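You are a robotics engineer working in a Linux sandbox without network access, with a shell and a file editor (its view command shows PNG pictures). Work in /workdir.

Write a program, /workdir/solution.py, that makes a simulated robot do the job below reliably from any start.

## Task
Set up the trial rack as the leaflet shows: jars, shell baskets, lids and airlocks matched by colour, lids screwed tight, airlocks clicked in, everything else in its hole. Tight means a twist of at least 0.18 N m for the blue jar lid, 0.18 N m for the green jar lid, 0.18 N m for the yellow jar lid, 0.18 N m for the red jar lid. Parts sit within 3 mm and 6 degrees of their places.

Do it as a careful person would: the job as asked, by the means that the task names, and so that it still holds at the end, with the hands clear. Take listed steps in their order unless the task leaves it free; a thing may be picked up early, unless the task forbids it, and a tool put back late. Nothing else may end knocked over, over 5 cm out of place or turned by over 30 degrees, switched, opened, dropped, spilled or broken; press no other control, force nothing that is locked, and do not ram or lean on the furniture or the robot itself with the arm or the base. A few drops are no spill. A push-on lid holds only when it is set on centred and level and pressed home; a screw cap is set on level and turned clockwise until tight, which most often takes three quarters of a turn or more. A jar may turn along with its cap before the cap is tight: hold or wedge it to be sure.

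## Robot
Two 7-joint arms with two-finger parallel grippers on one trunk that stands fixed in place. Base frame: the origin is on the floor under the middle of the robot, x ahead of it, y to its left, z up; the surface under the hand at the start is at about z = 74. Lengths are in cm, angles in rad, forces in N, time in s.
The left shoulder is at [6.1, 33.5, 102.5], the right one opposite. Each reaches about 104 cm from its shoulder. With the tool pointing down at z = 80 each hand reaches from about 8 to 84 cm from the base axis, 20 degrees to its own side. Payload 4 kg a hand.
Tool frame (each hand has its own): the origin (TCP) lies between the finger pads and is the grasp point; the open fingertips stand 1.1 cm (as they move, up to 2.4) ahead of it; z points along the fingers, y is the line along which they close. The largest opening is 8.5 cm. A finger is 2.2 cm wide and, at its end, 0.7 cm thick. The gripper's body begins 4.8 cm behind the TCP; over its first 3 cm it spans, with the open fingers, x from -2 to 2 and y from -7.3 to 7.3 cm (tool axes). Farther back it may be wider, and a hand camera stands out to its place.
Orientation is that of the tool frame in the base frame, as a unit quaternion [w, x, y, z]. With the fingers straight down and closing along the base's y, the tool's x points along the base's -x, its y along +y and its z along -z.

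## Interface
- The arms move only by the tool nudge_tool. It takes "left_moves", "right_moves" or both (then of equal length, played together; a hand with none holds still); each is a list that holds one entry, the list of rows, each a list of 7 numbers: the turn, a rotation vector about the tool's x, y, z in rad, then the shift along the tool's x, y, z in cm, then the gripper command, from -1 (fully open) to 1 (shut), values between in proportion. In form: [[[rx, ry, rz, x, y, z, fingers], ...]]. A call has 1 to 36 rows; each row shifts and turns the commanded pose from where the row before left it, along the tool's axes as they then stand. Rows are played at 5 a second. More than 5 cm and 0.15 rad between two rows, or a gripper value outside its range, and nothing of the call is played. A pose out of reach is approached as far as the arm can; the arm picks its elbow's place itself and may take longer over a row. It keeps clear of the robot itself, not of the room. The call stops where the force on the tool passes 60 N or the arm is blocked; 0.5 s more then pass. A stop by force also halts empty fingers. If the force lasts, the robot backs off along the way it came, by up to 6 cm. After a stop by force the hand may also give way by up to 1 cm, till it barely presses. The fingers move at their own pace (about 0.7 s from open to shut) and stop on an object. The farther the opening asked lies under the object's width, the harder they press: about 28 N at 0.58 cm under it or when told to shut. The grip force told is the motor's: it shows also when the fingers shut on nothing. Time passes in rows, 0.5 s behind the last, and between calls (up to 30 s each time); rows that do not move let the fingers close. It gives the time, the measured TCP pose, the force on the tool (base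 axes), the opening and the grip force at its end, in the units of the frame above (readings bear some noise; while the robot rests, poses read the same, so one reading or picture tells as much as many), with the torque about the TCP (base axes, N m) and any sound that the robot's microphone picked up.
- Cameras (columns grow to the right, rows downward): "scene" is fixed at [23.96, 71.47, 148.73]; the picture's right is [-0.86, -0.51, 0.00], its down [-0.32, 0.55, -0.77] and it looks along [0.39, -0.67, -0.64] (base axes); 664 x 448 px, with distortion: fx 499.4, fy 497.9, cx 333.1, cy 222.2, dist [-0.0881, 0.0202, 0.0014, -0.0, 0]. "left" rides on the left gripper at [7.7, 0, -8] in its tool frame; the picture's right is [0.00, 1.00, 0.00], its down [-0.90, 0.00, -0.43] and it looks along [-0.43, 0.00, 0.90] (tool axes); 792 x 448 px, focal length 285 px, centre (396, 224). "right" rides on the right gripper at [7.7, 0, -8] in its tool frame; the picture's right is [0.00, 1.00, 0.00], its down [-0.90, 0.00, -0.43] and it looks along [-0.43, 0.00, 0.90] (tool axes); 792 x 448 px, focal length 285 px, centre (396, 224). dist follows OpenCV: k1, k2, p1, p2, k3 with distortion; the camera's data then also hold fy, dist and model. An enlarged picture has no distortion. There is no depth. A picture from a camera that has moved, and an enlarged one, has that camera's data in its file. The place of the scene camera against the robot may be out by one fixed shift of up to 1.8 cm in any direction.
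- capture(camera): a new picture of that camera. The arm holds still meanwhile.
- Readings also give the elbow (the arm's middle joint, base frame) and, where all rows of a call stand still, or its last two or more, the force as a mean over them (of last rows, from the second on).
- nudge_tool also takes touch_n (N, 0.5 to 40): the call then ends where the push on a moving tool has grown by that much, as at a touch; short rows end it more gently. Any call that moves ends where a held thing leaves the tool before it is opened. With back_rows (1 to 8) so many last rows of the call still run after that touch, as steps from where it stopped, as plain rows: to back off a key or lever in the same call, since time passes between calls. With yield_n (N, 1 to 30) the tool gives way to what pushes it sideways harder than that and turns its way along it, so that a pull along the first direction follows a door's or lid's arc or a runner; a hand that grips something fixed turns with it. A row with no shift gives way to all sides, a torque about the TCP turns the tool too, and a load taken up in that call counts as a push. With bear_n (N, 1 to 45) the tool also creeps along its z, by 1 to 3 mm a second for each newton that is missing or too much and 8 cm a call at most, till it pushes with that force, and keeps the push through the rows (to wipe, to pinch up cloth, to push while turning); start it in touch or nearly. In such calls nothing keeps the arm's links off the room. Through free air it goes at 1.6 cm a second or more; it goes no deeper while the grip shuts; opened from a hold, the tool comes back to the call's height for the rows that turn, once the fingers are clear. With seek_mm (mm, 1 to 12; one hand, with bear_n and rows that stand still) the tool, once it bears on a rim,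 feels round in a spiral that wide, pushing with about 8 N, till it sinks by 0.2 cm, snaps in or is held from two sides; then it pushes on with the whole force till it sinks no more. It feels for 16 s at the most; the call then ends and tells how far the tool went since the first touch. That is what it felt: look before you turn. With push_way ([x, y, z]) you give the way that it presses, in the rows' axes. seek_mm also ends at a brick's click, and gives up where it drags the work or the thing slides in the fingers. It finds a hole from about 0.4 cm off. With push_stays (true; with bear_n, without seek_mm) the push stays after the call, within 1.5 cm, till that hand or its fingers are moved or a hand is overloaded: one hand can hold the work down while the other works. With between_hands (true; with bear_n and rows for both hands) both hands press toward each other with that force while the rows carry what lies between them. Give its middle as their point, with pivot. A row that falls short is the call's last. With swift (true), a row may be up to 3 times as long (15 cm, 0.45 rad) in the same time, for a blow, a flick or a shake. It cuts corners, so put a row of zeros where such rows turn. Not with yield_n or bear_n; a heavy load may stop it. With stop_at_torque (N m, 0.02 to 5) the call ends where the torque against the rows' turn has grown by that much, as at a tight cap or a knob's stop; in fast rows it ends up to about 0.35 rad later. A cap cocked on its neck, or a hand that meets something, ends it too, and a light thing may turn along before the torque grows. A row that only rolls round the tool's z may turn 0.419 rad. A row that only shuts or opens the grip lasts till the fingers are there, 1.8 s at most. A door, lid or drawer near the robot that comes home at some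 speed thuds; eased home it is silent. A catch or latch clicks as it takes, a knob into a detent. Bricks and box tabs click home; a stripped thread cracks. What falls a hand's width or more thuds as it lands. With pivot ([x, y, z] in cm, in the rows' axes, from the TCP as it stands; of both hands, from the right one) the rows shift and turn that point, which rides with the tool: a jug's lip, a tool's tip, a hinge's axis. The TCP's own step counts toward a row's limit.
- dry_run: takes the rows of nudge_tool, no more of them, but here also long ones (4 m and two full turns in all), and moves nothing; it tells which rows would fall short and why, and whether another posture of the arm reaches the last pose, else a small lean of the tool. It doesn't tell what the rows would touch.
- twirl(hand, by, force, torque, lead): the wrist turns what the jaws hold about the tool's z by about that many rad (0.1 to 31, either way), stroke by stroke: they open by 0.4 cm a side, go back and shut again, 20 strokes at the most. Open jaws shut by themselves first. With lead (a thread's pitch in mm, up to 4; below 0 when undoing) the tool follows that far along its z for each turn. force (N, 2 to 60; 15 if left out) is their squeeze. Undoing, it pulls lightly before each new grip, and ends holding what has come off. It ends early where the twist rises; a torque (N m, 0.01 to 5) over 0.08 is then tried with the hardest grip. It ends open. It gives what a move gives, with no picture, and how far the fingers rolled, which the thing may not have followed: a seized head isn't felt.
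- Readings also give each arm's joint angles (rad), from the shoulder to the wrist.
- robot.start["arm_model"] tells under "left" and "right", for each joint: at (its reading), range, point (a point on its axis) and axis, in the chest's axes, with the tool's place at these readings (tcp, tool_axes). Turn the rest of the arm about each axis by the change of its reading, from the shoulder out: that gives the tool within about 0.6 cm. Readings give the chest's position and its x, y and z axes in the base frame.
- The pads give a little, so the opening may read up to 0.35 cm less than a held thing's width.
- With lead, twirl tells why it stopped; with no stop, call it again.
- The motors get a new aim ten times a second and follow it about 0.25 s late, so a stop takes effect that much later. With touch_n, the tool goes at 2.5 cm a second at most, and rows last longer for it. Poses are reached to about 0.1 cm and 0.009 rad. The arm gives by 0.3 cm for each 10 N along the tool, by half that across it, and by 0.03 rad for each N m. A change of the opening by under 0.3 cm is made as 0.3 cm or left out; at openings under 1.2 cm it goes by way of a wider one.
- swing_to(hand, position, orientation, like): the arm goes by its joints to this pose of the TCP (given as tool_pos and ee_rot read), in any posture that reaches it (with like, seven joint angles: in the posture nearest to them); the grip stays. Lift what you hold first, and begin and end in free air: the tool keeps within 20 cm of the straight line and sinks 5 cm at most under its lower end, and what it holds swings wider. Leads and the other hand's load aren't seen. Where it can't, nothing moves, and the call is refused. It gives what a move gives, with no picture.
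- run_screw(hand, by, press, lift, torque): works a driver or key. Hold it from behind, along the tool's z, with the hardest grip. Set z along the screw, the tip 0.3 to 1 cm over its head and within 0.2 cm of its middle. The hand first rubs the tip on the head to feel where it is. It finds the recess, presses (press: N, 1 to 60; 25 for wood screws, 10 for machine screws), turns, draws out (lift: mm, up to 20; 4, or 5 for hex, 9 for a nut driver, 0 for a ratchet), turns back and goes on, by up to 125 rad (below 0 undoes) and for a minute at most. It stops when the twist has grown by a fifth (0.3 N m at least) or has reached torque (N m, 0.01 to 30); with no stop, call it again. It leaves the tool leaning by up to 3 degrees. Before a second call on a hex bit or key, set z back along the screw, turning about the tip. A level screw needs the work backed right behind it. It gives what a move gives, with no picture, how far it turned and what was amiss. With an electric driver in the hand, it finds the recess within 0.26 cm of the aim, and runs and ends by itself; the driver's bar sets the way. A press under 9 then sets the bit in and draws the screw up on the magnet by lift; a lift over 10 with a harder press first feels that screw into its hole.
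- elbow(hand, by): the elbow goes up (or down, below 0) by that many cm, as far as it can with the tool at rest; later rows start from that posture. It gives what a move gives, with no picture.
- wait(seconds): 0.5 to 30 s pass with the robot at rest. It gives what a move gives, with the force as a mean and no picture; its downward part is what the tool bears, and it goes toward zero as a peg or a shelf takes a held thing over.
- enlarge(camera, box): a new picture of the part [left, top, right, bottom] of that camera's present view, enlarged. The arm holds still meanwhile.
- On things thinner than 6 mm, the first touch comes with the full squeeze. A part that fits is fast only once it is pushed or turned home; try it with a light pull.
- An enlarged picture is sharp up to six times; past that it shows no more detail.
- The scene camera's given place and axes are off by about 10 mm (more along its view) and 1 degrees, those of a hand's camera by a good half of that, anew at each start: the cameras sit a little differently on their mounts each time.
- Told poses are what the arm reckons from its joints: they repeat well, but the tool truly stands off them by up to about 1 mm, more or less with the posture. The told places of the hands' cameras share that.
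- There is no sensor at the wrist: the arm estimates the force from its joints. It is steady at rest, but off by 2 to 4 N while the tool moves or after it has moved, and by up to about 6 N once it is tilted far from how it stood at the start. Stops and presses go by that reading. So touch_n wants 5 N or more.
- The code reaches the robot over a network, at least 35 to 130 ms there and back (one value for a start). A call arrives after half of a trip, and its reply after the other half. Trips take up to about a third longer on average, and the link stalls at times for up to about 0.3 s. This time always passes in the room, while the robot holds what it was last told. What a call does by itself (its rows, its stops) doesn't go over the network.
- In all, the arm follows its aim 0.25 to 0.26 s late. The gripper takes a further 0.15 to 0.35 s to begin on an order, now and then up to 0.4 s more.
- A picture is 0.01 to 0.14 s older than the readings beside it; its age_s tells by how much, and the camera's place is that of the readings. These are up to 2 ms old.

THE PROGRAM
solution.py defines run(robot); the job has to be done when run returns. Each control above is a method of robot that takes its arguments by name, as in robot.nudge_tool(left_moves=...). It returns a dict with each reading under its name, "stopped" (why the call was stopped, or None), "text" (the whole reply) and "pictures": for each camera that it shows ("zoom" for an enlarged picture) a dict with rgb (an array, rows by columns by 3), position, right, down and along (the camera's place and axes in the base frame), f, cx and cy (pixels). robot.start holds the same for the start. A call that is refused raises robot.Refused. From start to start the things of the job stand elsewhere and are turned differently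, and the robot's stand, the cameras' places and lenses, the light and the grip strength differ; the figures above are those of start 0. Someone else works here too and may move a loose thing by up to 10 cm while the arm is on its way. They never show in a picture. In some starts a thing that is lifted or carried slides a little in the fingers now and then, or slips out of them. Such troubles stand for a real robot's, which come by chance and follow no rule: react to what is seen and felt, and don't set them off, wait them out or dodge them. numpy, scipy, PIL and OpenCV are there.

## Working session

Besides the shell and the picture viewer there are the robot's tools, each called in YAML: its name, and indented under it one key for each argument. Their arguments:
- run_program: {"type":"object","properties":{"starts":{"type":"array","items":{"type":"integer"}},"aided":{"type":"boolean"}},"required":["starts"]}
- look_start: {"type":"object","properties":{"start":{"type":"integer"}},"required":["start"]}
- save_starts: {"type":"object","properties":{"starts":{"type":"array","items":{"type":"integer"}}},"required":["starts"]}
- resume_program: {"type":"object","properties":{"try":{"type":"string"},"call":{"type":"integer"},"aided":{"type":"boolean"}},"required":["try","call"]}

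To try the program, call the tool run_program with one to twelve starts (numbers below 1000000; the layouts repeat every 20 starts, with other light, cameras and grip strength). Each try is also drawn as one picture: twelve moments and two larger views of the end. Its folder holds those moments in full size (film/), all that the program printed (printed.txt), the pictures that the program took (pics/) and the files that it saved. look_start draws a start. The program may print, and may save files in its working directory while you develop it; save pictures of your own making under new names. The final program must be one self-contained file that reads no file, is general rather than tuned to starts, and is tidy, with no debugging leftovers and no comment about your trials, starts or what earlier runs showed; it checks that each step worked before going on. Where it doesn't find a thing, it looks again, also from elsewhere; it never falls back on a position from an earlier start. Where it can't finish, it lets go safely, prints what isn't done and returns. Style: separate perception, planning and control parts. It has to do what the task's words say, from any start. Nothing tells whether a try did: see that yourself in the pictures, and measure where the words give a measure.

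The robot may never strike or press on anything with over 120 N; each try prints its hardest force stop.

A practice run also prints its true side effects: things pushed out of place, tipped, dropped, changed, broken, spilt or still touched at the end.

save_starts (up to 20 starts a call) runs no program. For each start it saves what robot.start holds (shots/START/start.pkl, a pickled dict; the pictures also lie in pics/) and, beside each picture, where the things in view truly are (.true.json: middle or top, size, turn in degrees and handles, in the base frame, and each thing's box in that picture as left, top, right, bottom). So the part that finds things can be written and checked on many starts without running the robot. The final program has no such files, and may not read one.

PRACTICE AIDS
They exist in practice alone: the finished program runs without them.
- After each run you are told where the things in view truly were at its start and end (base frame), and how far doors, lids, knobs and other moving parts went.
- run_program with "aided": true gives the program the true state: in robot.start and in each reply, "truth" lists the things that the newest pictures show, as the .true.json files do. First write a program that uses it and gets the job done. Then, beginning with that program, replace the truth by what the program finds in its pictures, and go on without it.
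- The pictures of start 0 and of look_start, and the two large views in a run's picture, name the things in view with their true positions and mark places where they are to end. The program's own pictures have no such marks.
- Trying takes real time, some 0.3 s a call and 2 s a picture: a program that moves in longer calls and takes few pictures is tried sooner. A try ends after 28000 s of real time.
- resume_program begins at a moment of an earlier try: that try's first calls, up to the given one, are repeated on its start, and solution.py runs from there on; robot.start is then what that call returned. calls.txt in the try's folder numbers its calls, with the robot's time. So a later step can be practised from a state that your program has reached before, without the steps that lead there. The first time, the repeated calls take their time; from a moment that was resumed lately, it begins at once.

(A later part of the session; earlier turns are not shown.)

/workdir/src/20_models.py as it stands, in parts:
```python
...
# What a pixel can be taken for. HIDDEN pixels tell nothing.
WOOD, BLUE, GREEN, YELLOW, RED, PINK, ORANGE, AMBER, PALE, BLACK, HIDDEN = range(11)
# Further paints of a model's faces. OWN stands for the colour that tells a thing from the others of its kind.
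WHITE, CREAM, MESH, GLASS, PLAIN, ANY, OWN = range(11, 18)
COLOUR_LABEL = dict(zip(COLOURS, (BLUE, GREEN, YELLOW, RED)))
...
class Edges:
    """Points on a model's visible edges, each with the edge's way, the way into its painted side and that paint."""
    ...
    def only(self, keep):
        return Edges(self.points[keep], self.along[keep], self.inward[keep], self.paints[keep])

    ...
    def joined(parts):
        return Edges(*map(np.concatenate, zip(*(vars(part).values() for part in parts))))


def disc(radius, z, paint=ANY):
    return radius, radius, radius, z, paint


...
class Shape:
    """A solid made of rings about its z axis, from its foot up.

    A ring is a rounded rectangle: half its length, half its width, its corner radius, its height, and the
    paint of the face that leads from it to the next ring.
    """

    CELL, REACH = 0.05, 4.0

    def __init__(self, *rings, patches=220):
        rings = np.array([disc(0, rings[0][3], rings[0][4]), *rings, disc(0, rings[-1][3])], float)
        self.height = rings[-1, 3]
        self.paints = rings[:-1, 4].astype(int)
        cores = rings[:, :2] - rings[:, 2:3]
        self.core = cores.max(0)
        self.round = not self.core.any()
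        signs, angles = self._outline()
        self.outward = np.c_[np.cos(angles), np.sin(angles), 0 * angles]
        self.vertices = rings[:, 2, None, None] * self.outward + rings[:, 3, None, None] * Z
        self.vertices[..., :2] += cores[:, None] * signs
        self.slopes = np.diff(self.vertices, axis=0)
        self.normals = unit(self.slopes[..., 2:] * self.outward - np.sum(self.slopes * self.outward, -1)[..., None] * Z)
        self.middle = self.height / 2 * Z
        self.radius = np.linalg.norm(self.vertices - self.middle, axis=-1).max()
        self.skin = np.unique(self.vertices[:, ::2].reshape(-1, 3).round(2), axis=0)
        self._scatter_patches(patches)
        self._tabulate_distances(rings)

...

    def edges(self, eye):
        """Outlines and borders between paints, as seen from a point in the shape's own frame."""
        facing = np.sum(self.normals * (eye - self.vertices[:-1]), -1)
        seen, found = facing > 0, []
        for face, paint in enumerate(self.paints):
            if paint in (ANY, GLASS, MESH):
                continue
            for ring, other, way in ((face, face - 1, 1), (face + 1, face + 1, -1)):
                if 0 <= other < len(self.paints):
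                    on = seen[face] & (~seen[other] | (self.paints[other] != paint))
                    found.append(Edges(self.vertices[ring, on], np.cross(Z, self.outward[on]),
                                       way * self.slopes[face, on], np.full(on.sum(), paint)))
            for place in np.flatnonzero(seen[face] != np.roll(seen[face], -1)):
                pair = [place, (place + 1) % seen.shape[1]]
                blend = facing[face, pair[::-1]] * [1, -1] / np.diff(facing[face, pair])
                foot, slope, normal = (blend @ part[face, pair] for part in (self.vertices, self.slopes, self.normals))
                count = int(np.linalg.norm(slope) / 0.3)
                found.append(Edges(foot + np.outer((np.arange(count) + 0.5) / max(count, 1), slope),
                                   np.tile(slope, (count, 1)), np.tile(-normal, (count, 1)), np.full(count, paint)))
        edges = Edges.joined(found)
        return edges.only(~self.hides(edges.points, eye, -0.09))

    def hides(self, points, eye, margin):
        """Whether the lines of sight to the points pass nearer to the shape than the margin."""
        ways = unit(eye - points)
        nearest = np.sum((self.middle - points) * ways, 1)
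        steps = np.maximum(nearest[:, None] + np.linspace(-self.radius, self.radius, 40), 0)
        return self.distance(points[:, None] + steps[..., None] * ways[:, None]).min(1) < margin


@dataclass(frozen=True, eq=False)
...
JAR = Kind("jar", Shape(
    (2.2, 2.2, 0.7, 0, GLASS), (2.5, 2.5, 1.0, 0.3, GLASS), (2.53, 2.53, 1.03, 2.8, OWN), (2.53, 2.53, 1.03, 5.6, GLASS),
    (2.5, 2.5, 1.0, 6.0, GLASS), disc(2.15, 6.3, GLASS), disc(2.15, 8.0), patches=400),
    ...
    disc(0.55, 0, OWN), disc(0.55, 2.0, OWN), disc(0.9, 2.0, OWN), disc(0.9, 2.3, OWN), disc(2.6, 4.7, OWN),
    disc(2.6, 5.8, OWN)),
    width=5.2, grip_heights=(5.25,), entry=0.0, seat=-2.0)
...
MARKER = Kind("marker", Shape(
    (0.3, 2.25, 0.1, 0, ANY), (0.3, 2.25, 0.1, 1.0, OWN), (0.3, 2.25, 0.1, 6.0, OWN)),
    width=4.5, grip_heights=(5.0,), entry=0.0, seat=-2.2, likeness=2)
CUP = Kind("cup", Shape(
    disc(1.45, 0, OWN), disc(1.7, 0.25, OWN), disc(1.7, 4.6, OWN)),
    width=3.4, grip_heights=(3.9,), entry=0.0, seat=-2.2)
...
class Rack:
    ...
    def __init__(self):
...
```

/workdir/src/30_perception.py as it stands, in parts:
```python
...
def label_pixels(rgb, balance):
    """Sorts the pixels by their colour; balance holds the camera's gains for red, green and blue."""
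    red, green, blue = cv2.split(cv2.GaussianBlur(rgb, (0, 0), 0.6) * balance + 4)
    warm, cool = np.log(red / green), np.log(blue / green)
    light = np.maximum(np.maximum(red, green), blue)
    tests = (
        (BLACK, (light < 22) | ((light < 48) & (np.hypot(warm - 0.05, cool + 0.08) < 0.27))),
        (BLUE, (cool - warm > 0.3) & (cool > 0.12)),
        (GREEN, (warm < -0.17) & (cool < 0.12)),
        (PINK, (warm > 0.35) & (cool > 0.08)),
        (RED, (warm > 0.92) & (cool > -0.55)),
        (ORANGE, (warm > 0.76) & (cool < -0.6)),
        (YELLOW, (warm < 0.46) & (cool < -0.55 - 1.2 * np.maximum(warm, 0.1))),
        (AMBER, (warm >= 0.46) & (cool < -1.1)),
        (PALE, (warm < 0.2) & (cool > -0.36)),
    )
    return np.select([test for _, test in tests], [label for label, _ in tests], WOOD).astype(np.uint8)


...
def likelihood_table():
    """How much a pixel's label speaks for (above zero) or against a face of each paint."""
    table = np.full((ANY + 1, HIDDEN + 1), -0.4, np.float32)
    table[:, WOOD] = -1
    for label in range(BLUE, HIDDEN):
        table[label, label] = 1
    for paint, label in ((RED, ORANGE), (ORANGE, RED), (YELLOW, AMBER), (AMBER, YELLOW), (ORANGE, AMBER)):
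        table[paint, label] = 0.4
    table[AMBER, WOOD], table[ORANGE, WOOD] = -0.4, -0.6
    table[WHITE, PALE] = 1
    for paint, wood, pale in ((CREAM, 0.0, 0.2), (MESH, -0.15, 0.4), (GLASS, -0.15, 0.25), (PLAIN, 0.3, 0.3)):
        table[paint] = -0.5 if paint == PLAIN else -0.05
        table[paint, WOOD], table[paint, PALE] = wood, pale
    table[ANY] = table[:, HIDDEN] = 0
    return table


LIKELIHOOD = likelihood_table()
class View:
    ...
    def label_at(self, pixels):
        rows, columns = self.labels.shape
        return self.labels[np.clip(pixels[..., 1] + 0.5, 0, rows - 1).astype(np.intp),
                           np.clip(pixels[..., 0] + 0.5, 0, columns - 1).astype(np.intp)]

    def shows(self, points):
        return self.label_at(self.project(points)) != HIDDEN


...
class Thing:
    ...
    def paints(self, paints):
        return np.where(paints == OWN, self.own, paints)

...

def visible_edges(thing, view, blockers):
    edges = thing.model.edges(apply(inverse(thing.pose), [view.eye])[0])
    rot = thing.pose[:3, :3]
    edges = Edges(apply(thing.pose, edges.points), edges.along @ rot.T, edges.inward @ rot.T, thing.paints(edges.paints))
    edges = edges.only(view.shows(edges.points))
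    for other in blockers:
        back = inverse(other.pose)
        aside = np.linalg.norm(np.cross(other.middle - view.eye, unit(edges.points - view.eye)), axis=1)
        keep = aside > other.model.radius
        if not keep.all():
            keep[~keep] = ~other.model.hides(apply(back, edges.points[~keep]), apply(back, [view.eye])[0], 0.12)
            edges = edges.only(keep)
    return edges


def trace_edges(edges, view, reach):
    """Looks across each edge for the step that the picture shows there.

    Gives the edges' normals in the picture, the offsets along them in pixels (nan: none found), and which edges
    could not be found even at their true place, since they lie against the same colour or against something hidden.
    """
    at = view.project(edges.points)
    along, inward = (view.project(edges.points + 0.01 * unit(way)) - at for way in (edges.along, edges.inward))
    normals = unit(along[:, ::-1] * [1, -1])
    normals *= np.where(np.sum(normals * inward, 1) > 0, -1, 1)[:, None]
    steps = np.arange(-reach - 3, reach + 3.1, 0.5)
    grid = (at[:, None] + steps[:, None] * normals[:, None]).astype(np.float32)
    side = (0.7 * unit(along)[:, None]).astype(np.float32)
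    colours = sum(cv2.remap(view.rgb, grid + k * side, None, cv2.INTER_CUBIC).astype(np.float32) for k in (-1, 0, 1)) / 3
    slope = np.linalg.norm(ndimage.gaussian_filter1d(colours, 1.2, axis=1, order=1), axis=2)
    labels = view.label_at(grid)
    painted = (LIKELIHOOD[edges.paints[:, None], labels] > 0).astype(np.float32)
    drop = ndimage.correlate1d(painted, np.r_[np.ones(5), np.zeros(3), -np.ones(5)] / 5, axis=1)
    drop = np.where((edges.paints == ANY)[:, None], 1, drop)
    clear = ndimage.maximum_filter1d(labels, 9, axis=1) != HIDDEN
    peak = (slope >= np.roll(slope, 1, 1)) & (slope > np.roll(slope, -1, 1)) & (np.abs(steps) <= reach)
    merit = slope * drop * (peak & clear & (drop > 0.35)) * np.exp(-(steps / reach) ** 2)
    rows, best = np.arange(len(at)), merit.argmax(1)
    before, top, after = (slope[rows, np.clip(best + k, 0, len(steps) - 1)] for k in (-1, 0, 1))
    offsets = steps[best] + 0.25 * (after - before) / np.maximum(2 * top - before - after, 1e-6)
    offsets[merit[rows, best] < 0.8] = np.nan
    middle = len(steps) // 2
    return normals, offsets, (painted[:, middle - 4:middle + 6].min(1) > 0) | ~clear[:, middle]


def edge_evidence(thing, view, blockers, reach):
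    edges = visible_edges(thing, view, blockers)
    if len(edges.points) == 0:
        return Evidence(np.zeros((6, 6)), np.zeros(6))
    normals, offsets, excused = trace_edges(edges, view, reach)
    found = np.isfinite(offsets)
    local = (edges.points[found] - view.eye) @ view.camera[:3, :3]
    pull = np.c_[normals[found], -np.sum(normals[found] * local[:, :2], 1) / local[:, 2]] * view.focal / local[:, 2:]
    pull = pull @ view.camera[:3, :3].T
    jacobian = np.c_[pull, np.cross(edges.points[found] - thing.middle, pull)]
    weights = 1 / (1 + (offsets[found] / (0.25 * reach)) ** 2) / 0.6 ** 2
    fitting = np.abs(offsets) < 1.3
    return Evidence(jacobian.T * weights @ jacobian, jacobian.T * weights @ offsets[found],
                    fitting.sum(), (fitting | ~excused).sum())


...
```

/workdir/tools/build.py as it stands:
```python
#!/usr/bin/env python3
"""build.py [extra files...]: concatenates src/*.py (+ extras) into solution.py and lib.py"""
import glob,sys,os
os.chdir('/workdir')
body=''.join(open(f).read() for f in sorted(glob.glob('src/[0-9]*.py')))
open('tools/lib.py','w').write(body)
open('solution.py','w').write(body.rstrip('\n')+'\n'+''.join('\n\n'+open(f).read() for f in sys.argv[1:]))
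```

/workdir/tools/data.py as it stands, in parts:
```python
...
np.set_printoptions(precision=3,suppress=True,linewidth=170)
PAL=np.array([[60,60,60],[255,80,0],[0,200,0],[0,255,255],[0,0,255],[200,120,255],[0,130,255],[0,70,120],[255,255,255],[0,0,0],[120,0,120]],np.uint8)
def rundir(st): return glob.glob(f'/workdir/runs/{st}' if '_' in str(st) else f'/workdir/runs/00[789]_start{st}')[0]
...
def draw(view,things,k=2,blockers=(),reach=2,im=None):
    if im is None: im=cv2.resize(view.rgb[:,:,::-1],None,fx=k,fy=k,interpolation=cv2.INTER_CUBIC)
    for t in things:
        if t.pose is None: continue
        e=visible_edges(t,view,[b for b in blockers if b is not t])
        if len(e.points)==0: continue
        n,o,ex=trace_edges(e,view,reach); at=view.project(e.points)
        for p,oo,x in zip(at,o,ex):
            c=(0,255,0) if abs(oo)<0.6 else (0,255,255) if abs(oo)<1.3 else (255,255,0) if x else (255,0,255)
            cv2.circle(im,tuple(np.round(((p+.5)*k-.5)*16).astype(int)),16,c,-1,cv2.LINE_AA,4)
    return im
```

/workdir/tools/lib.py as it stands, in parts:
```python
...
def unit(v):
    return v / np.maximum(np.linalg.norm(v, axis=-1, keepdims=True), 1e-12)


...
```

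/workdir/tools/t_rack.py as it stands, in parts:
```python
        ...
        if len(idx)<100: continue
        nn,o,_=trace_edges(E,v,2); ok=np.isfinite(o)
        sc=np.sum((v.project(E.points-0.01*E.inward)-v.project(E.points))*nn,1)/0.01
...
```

View /tmp/a.png

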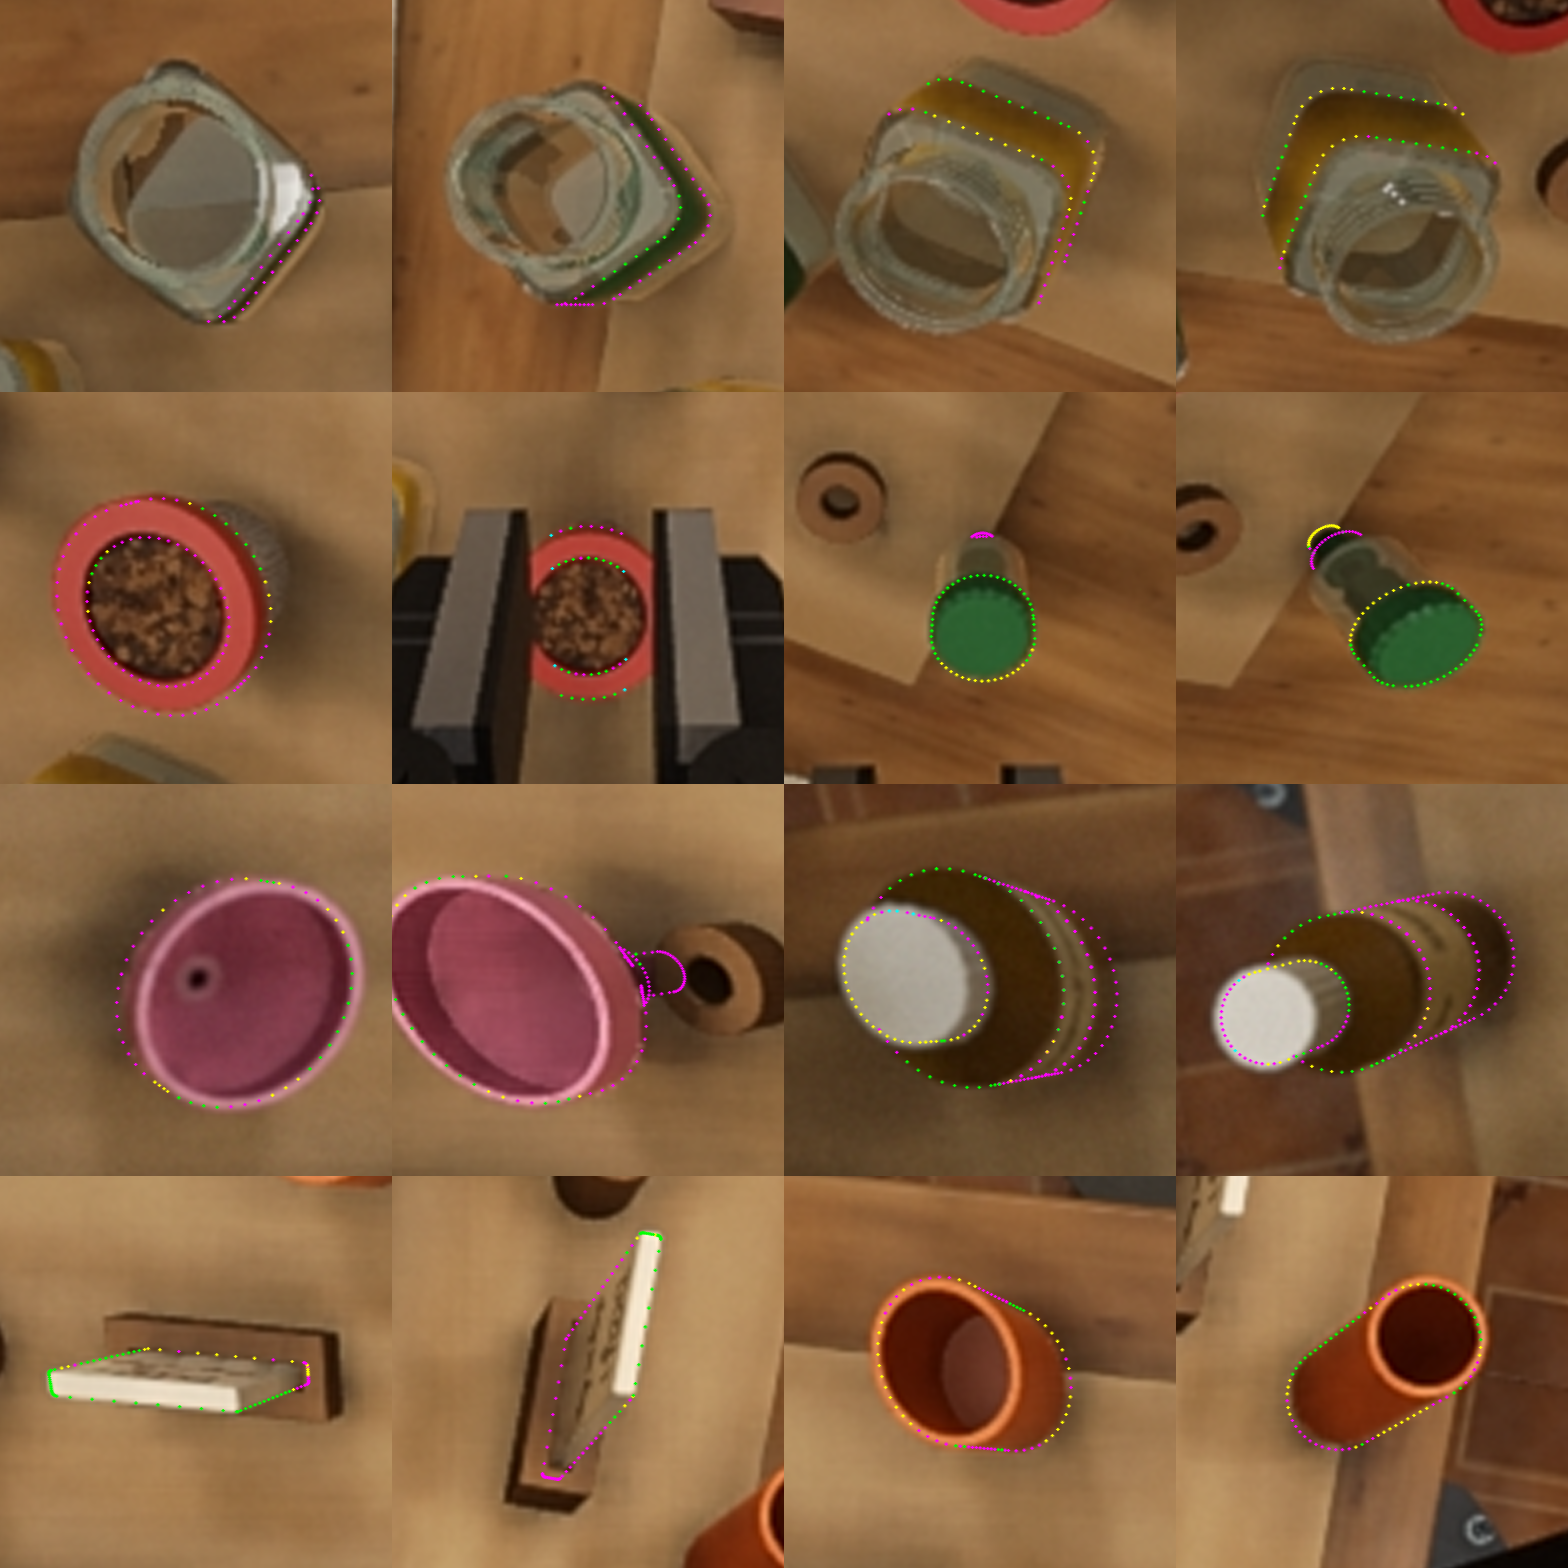

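View /tmp/b.png

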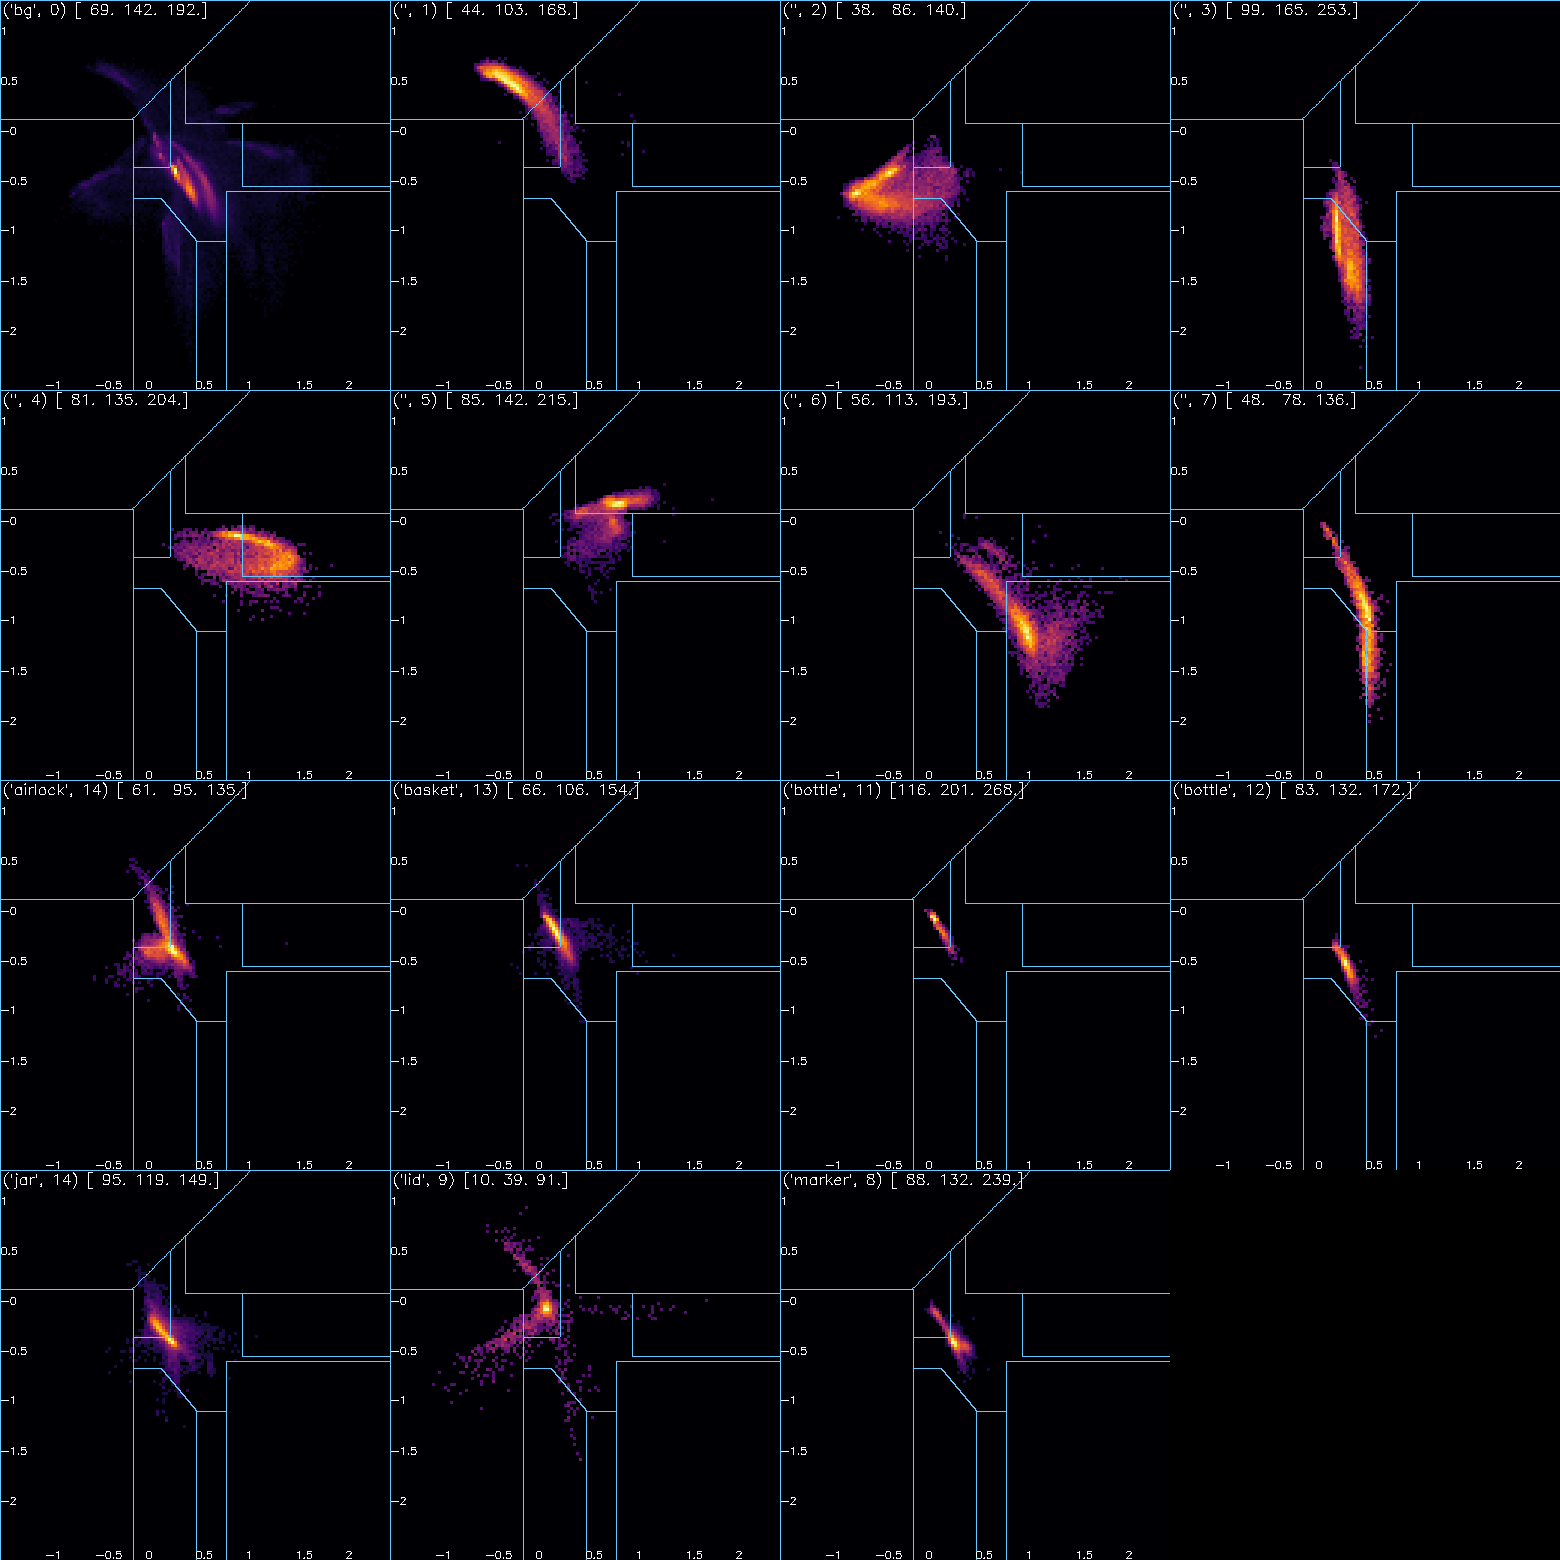

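```bash
cd /workdir && python3 - <<'EOF'
s=open('src/20_models.py').read()
s=s.replace("WOOD, BLUE, GREEN, YELLOW, RED, PINK, ORANGE, AMBER, PALE, BLACK, HIDDEN = range(11)","WOOD, BLUE, GREEN, YELLOW, RED, PINK, ORANGE, AMBER, PALE, BLACK, ROSY, HIDDEN = range(12)")
s=s.replace("WHITE, CREAM, MESH, GLASS, PLAIN, ANY, OWN = range(11, 18)","CREAM, MESH, GLASS, PLAIN, ANY, OWN = range(12, 18)").replace("WHITE","PALE")
a=s.index("    def edges(self, eye):\n        \"\"\"Outlines"); b=s.index("    def hides(")
s=s[:a]+'''    def edges(self, eye):
        """Outlines, creases and borders between paints, as seen from a point in the shape's own frame."""
        facing = np.sum(self.normals * (eye - self.vertices[:-1]), -1)
        lengths = np.linalg.norm(self.slopes, axis=-1)
        seen, found = facing > 0, []
        sliver = seen & (lengths > 0.5) & (lengths * facing / np.sum((eye - self.vertices[:-1]) ** 2, -1) < self.SLIVER)
        for face, paint in enumerate(self.paints):
            if paint in (ANY, MESH):
                continue
            for ring, other, way in ((face, face - 1, 1), (face + 1, face + 1, -1)):
                if 0 <= other < len(self.paints):
                    border = ~seen[other] | (self.paints[other] != paint)
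                    crease = (way > 0) & ((np.sum(self.normals[face] * self.normals[other], 1) < 0.5) | (ring in self.lines))
                    on = seen[face] & ~sliver[face] & ~sliver[other] & (border | crease)
                    found.append(Edges(self.vertices[ring, on], np.cross(Z, self.outward[on]),
                                       way * self.slopes[face, on], np.where(border, paint, ANY)[on]))
                    found[-1] = found[-1].only(slice(None, None, self.strides[ring]))
                    if paint == GLASS:
                        found[-1] = found[-1].only(found[-1].paints == GLASS)
            for place in np.flatnonzero(seen[face] != np.roll(seen[face], -1)):
                pair = [place, (place + 1) % seen.shape[1]]
                blend = facing[face, pair[::-1]] * [1, -1] / np.diff(facing[face, pair])
                foot, slope, normal = (blend @ part[face, pair] for part in (self.vertices, self.slopes, self.normals))
                count = int(np.linalg.norm(np.cross(slope, unit(eye - foot))) / 0.22)
                found.append(Edges(foot + np.outer((np.arange(count) + 0.5) / max(count, 1), slope),
                                   np.tile(slope, (count, 1)), np.tile(-normal, (count, 1)), np.full(count, paint)))
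        edges = Edges.joined(found)
        return edges.only(~self.hides(edges.points, eye, -0.07))

'''+s[b:]
s=s.replace("    CELL, REACH = 0.05, 4.0\n","    CELL, REACH = 0.05, 4.0\n    SLIVER = 0.009              # a face that looks narrower than this angle has no edges that can be told apart\n")
s=s.replace("def __init__(self, *rings, patches=220):","def __init__(self, *rings, lines=(), patches=220):")
s=s.replace("        self.height = rings[-1, 3]\n","        self.height = rings[:, 3].max()\n        self.lines = [line % (len(rings) - 1) for line in lines]\n        self.strides = np.where(rings[:, 1] > 1.0, 1, 2)\n")
s=s.replace('''    disc(2.6, 5.8, OWN)),''','''    disc(2.6, 5.8, OWN), disc(2.42, 5.8, OWN), lines=[-1]),''').replace("disc(1.7, 4.6, OWN)),","disc(1.7, 4.6, OWN), disc(1.48, 4.6, OWN), lines=[-1]),")
s=s.replace("(0.3, 2.25, 0.1, 1.0, OWN), (0.3, 2.25, 0.1, 6.0, OWN))","(0.3, 2.25, 0.1, 1.5, OWN), (0.3, 2.25, 0.1, 6.0, OWN))")
s=s.replace("(2.53, 2.53, 1.03, 2.8, OWN), (2.53, 2.53, 1.03, 5.6, GLASS)","(2.53, 2.53, 1.03, 2.85, OWN), (2.53, 2.53, 1.03, 5.65, GLASS)")
open('src/20_models.py','w').write(s)

s=open('src/30_perception.py').read()
a=s.index("    tests = ("); b=s.index("    return np.select")
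s=s[:a]+'''    tests = (
        (BLACK, (light < 20) | ((light < 48) & (np.hypot(warm - 0.05, cool + 0.08) < 0.27))),
        (BLUE, (cool - warm > 0.15) & (cool > 0.08)),
        (GREEN, warm < -0.1 - 0.25 * np.maximum(cool + 0.35, 0)),
        (PINK, (warm > 0.3) & (cool > 0.02)),
        (RED, (warm > 0.95) & (cool > -0.62)),
        (ROSY, (warm + 0.7 * cool > 0.44) & (cool > -0.5)),
        (ORANGE, (warm > 0.76) & (cool < -0.6)),
        (YELLOW, (warm < 0.4) & (cool < -0.45 - 1.3 * np.maximum(warm, 0.1))),
        (AMBER, cool < -0.2 - 1.6 * np.maximum(warm, 0.4)),
        (PALE, (warm < 0.2) & (cool > -0.36)),
    )
'''+s[b:]
a=s.index("    for paint, label in ((RED"); b=s.index("    table[ANY] =")
s=s[:a]+'''    for paint, label, value in ((RED, ROSY, 0.8), (PINK, ROSY, 0.6), (RED, ORANGE, 0.2), (ORANGE, RED, 0.3),
                                (YELLOW, AMBER, 0.5), (AMBER, YELLOW, 0.3), (AMBER, WOOD, -0.25), (ORANGE, WOOD, -0.5),
                                (PALE, WOOD, -0.5), (BLACK, PALE, 0.2)):
        table[paint, label] = value
    for paint, wood, pale in ((CREAM, 0.02, 0.1), (MESH, -0.15, 0.4), (GLASS, -0.15, 0.25), (PLAIN, 0.3, 0.3)):
        table[paint] = -0.5 if paint == PLAIN else -0.05
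        table[paint, WOOD], table[paint, PALE] = wood, pale
'''+s[b:]
a=s.index("    colours = sum(cv2.remap"); b=s.index("def edge_evidence")
s=s[:a]+'''    colours = sum(cv2.remap(view.rgb, grid + k * side, None, cv2.INTER_CUBIC).astype(np.float32) for k in (-1, 0, 1)) / 3
    slope = np.linalg.norm(ndimage.gaussian_filter1d(colours, 1.2, axis=1, order=1), axis=2)
    exact = np.linalg.norm(ndimage.gaussian_filter1d(colours.clip(1) ** GAMMA, 1.2, axis=1, order=1), axis=2)
    labels = view.label_at(grid)
    match = LIKELIHOOD[edges.paints[:, None], labels].clip(-0.5, 0.5)
    drop = ndimage.correlate1d(match, np.r_[np.ones(5), np.zeros(1), -np.ones(5)] / 5, axis=1)
    clear = ndimage.maximum_filter1d(labels, 9, axis=1) != HIDDEN
    peak = (exact >= np.roll(exact, 1, 1)) & (exact > np.roll(exact, -1, 1)) & (np.abs(steps) <= reach)
    merit = np.sqrt(slope) * (0.3 + drop) * (peak & clear & (slope > 1.5)) * np.exp(-(steps / reach) ** 2)
    rows, best = np.arange(len(at)), merit.argmax(1)
    before, top, after = (exact[rows, np.clip(best + k, 0, len(steps) - 1)] for k in (-1, 0, 1))
    offsets = steps[best] + 0.25 * (after - before) / np.maximum(2 * top - before - after, 1e-6)
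    offsets[merit[rows, best] < 0.1] = np.nan
    return normals, offsets, np.minimum(merit[rows, best], 1.5) / 1.5, clear[:, len(steps) // 2]


'''+s[b:]
s=s.replace("    normals, offsets, excused = trace_edges(edges, view, reach)","    normals, offsets, trust, clear = trace_edges(edges, view, reach)")
s=s.replace("    weights = 1 / (1 + (offsets[found] / (0.25 * reach)) ** 2) / 0.6 ** 2","    weights = trust[found] / (1 + (offsets[found] / (0.25 * reach)) ** 2) / 0.6 ** 2")
s=s.replace("fitting.sum(), (fitting | ~excused).sum())","fitting.sum(), (fitting | clear).sum())")
s=s.replace("def visible_edges(thing, view, blockers):","GAMMA = 1.0\n\n\ndef visible_edges(thing, view, blockers, glass=False):")
s=s.replace("    edges = edges.only(view.shows(edges.points))","    edges = edges.only(view.shows(edges.points) & (glass | (edges.paints != GLASS)))")
open('src/30_perception.py','w').write(s)
s=open('tools/data.py').read()
s=s.replace("n,o,ex=trace_edges(e,view,reach)","n,o,_,ex=trace_edges(e,view,reach); ex=~ex").replace("[0,0,0],[120,0,120]]","[0,0,0],[120,120,255],[120,0,120]]")
s+="\nimport os\nif 'GAMMA' in os.environ: lib.GAMMA=float(os.environ['GAMMA'])\n"
open('tools/data.py','w').write(s)
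s=open('tools/t_rack.py').read().replace("nn,o,_=trace","nn,o,_,_=trace"); open('tools/t_rack.py','w').write(s)
EOF
python3 tools/build.py; cd tools; export OMP_NUM_THREADS=1 OPENBLAS_NUM_THREADS=1; (GAMMA=1 python3 t_ref.py 20 > /tmp/o1 & GAMMA=2.2 python3 t_ref.py 20 >/tmp/o2; wait; head -16 /tmp/o1; echo; head -16 /tmp/o2)
```

```text
blue jar        19 sup [0.82 0.96] med [ 0.064 -0.025  0.087 -0.004 -0.013 -0.001] mad [0.065 0.057 0.087 0.006 0.013 0.003]
green jar       20 sup [0.81 0.95] med [ 0.046  0.014  0.09   0.001 -0.015  0.002] mad [0.063 0.074 0.09  0.003 0.015 0.003]
yellow jar      19 sup [0.84 0.94] med [ 0.049  0.02   0.093  0.001 -0.007  0.001] mad [0.061 0.082 0.093 0.005 0.007 0.004]
blue basket     17 sup [0.72 0.86] med [ 0.029  0.036 -0.152 -0.021 -0.001  0.   ] mad [0.043 0.062 0.152 0.021 0.004 0.   ]
green basket    20 sup [0.68 0.79] med [ 0.012  0.038 -0.187  0.026  0.019 -0.   ] mad [0.054 0.049 0.187 0.026 0.019 0.   ]
yellow basket   20 sup [0.89 0.96] med [ 0.006  0.009  0.021  0.    -0.     0.   ] mad [0.043 0.032 0.045 0.003 0.005 0.   ]
red basket      20 sup [0.91 0.96] med [-0.011 -0.    -0.023 -0.005  0.002  0.   ] mad [0.049 0.073 0.037 0.005 0.004 0.   ]
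blue lid        18 sup [0.9  0.97] med [ 0.001  0.056 -0.093  0.008 -0.    -0.   ] mad [0.058 0.062 0.093 0.008 0.002 0.   ]
green lid       17 sup [0.88 0.93] med [ 0.011 -0.034 -0.016  0.001 -0.     0.   ] mad [0.061 0.044 0.038 0.002 0.003 0.   ]
blue airlock    17 sup [0.84 0.93] med [ 0.042 -0.065  0.024 -0.001  0.003  0.   ] mad [0.051 0.068 0.043 0.005 0.004 0.   ]
green airlock   17 sup [0.86 0.93] med [ 0.001  0.047 -0.018  0.    -0.    -0.   ] mad [0.077 0.064 0.047 0.005 0.004 0.   ]
funnel          20 sup [0.76 0.85] med [-0.049  0.001 -0.041  0.     0.008  0.   ] mad [0.065 0.071 0.055 0.008 0.008 0.001]
bottle          19 sup [0.79 0.86] med [-0.012 -0.001  0.247 -0.007  0.001 -0.   ] mad [0.048 0.02  0.247 0.009 0.004 0.   ]
marker          20 sup [0.92 0.95] med [ 0.006  0.025  0.015  0.    -0.002 -0.   ] mad [0.057 0.045 0.064 0.004 0.002 0.001]
cup             19 sup [0.63 0.77] med [-0.048  0.018 -0.163 -0.004 -0.007  0.   ] mad [0.062 0.045 0.163 0.013 0.01  0.   ]
red jar         17 sup [0.91 0.96] med [ 0.069 -0.039  0.08  -0.008 -0.018 -0.002] mad [0.073 0.051 0.08  0.008 0.018 0.002]

blue jar        19 sup [0.84 0.95] med [ 0.018  0.     0.099 -0.002  0.004 -0.003] mad [0.044 0.054 0.099 0.003 0.004 0.003]
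green jar       20 sup [0.85 0.94] med [0.017 0.016 0.087 0.002 0.002 0.002] mad [0.049 0.067 0.095 0.003 0.002 0.006]
yellow jar      19 sup [0.85 0.94] med [ 0.019  0.028  0.077 -0.007  0.004  0.002] mad [0.068 0.081 0.077 0.007 0.005 0.005]
blue basket     17 sup [0.66 0.89] med [ 0.024  0.009 -0.109 -0.012 -0.     0.   ] mad [0.048 0.043 0.109 0.012 0.007 0.   ]
green basket    20 sup [0.77 0.86] med [ 0.016  0.01  -0.042  0.008  0.005 -0.   ] mad [0.026 0.034 0.046 0.008 0.005 0.   ]
yellow basket   20 sup [0.91 0.96] med [ 0.003  0.     0.025 -0.005  0.001  0.   ] mad [0.047 0.025 0.04  0.005 0.003 0.   ]
red basket      20 sup [0.94 0.97] med [ 0.005  0.011  0.017  0.002 -0.004 -0.   ] mad [0.065 0.075 0.055 0.003 0.005 0.   ]
blue lid        18 sup [0.87 0.97] med [ 0.003  0.062 -0.074 -0.001  0.001 -0.   ] mad [0.057 0.068 0.081 0.004 0.003 0.   ]
green lid       17 sup [0.89 0.98] med [ 0.019 -0.013  0.042 -0.002 -0.004 -0.   ] mad [0.056 0.049 0.069 0.003 0.004 0.001]
blue airlock    17 sup [0.85 0.91] med [ 0.022 -0.027  0.076 -0.001 -0.001  0.   ] mad [0.039 0.049 0.076 0.003 0.003 0.   ]
green airlock   17 sup [0.86 0.93] med [-0.008 -0.003  0.084  0.    -0.002  0.   ] mad [0.077 0.064 0.084 0.004 0.004 0.   ]
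funnel          20 sup [0.79 0.88] med [-0.039  0.012 -0.022 -0.001  0.006  0.   ] mad [0.06  0.063 0.047 0.006 0.006 0.001]
bottle          19 sup [0.83 0.9 ] med [-0.011 -0.007  0.267 -0.006  0.     0.   ] mad [0.049 0.037 0.267 0.007 0.003 0.   ]
marker          20 sup [0.89 0.94] med [ 0.008  0.028  0.004 -0.    -0.005 -0.002] mad [0.056 0.053 0.043 0.005 0.005 0.002]
cup             19 sup [0.7  0.81] med [-0.034  0.014 -0.094 -0.001 -0.006  0.   ] mad [0.054 0.043 0.094 0.009 0.007 0.   ]
red jar         17 sup [0.92 0.95] med [ 0.057 -0.037  0.055  0.004  0.002  0.002] mad [0.061 0.046 0.059 0.005 0.004 0.003]
```

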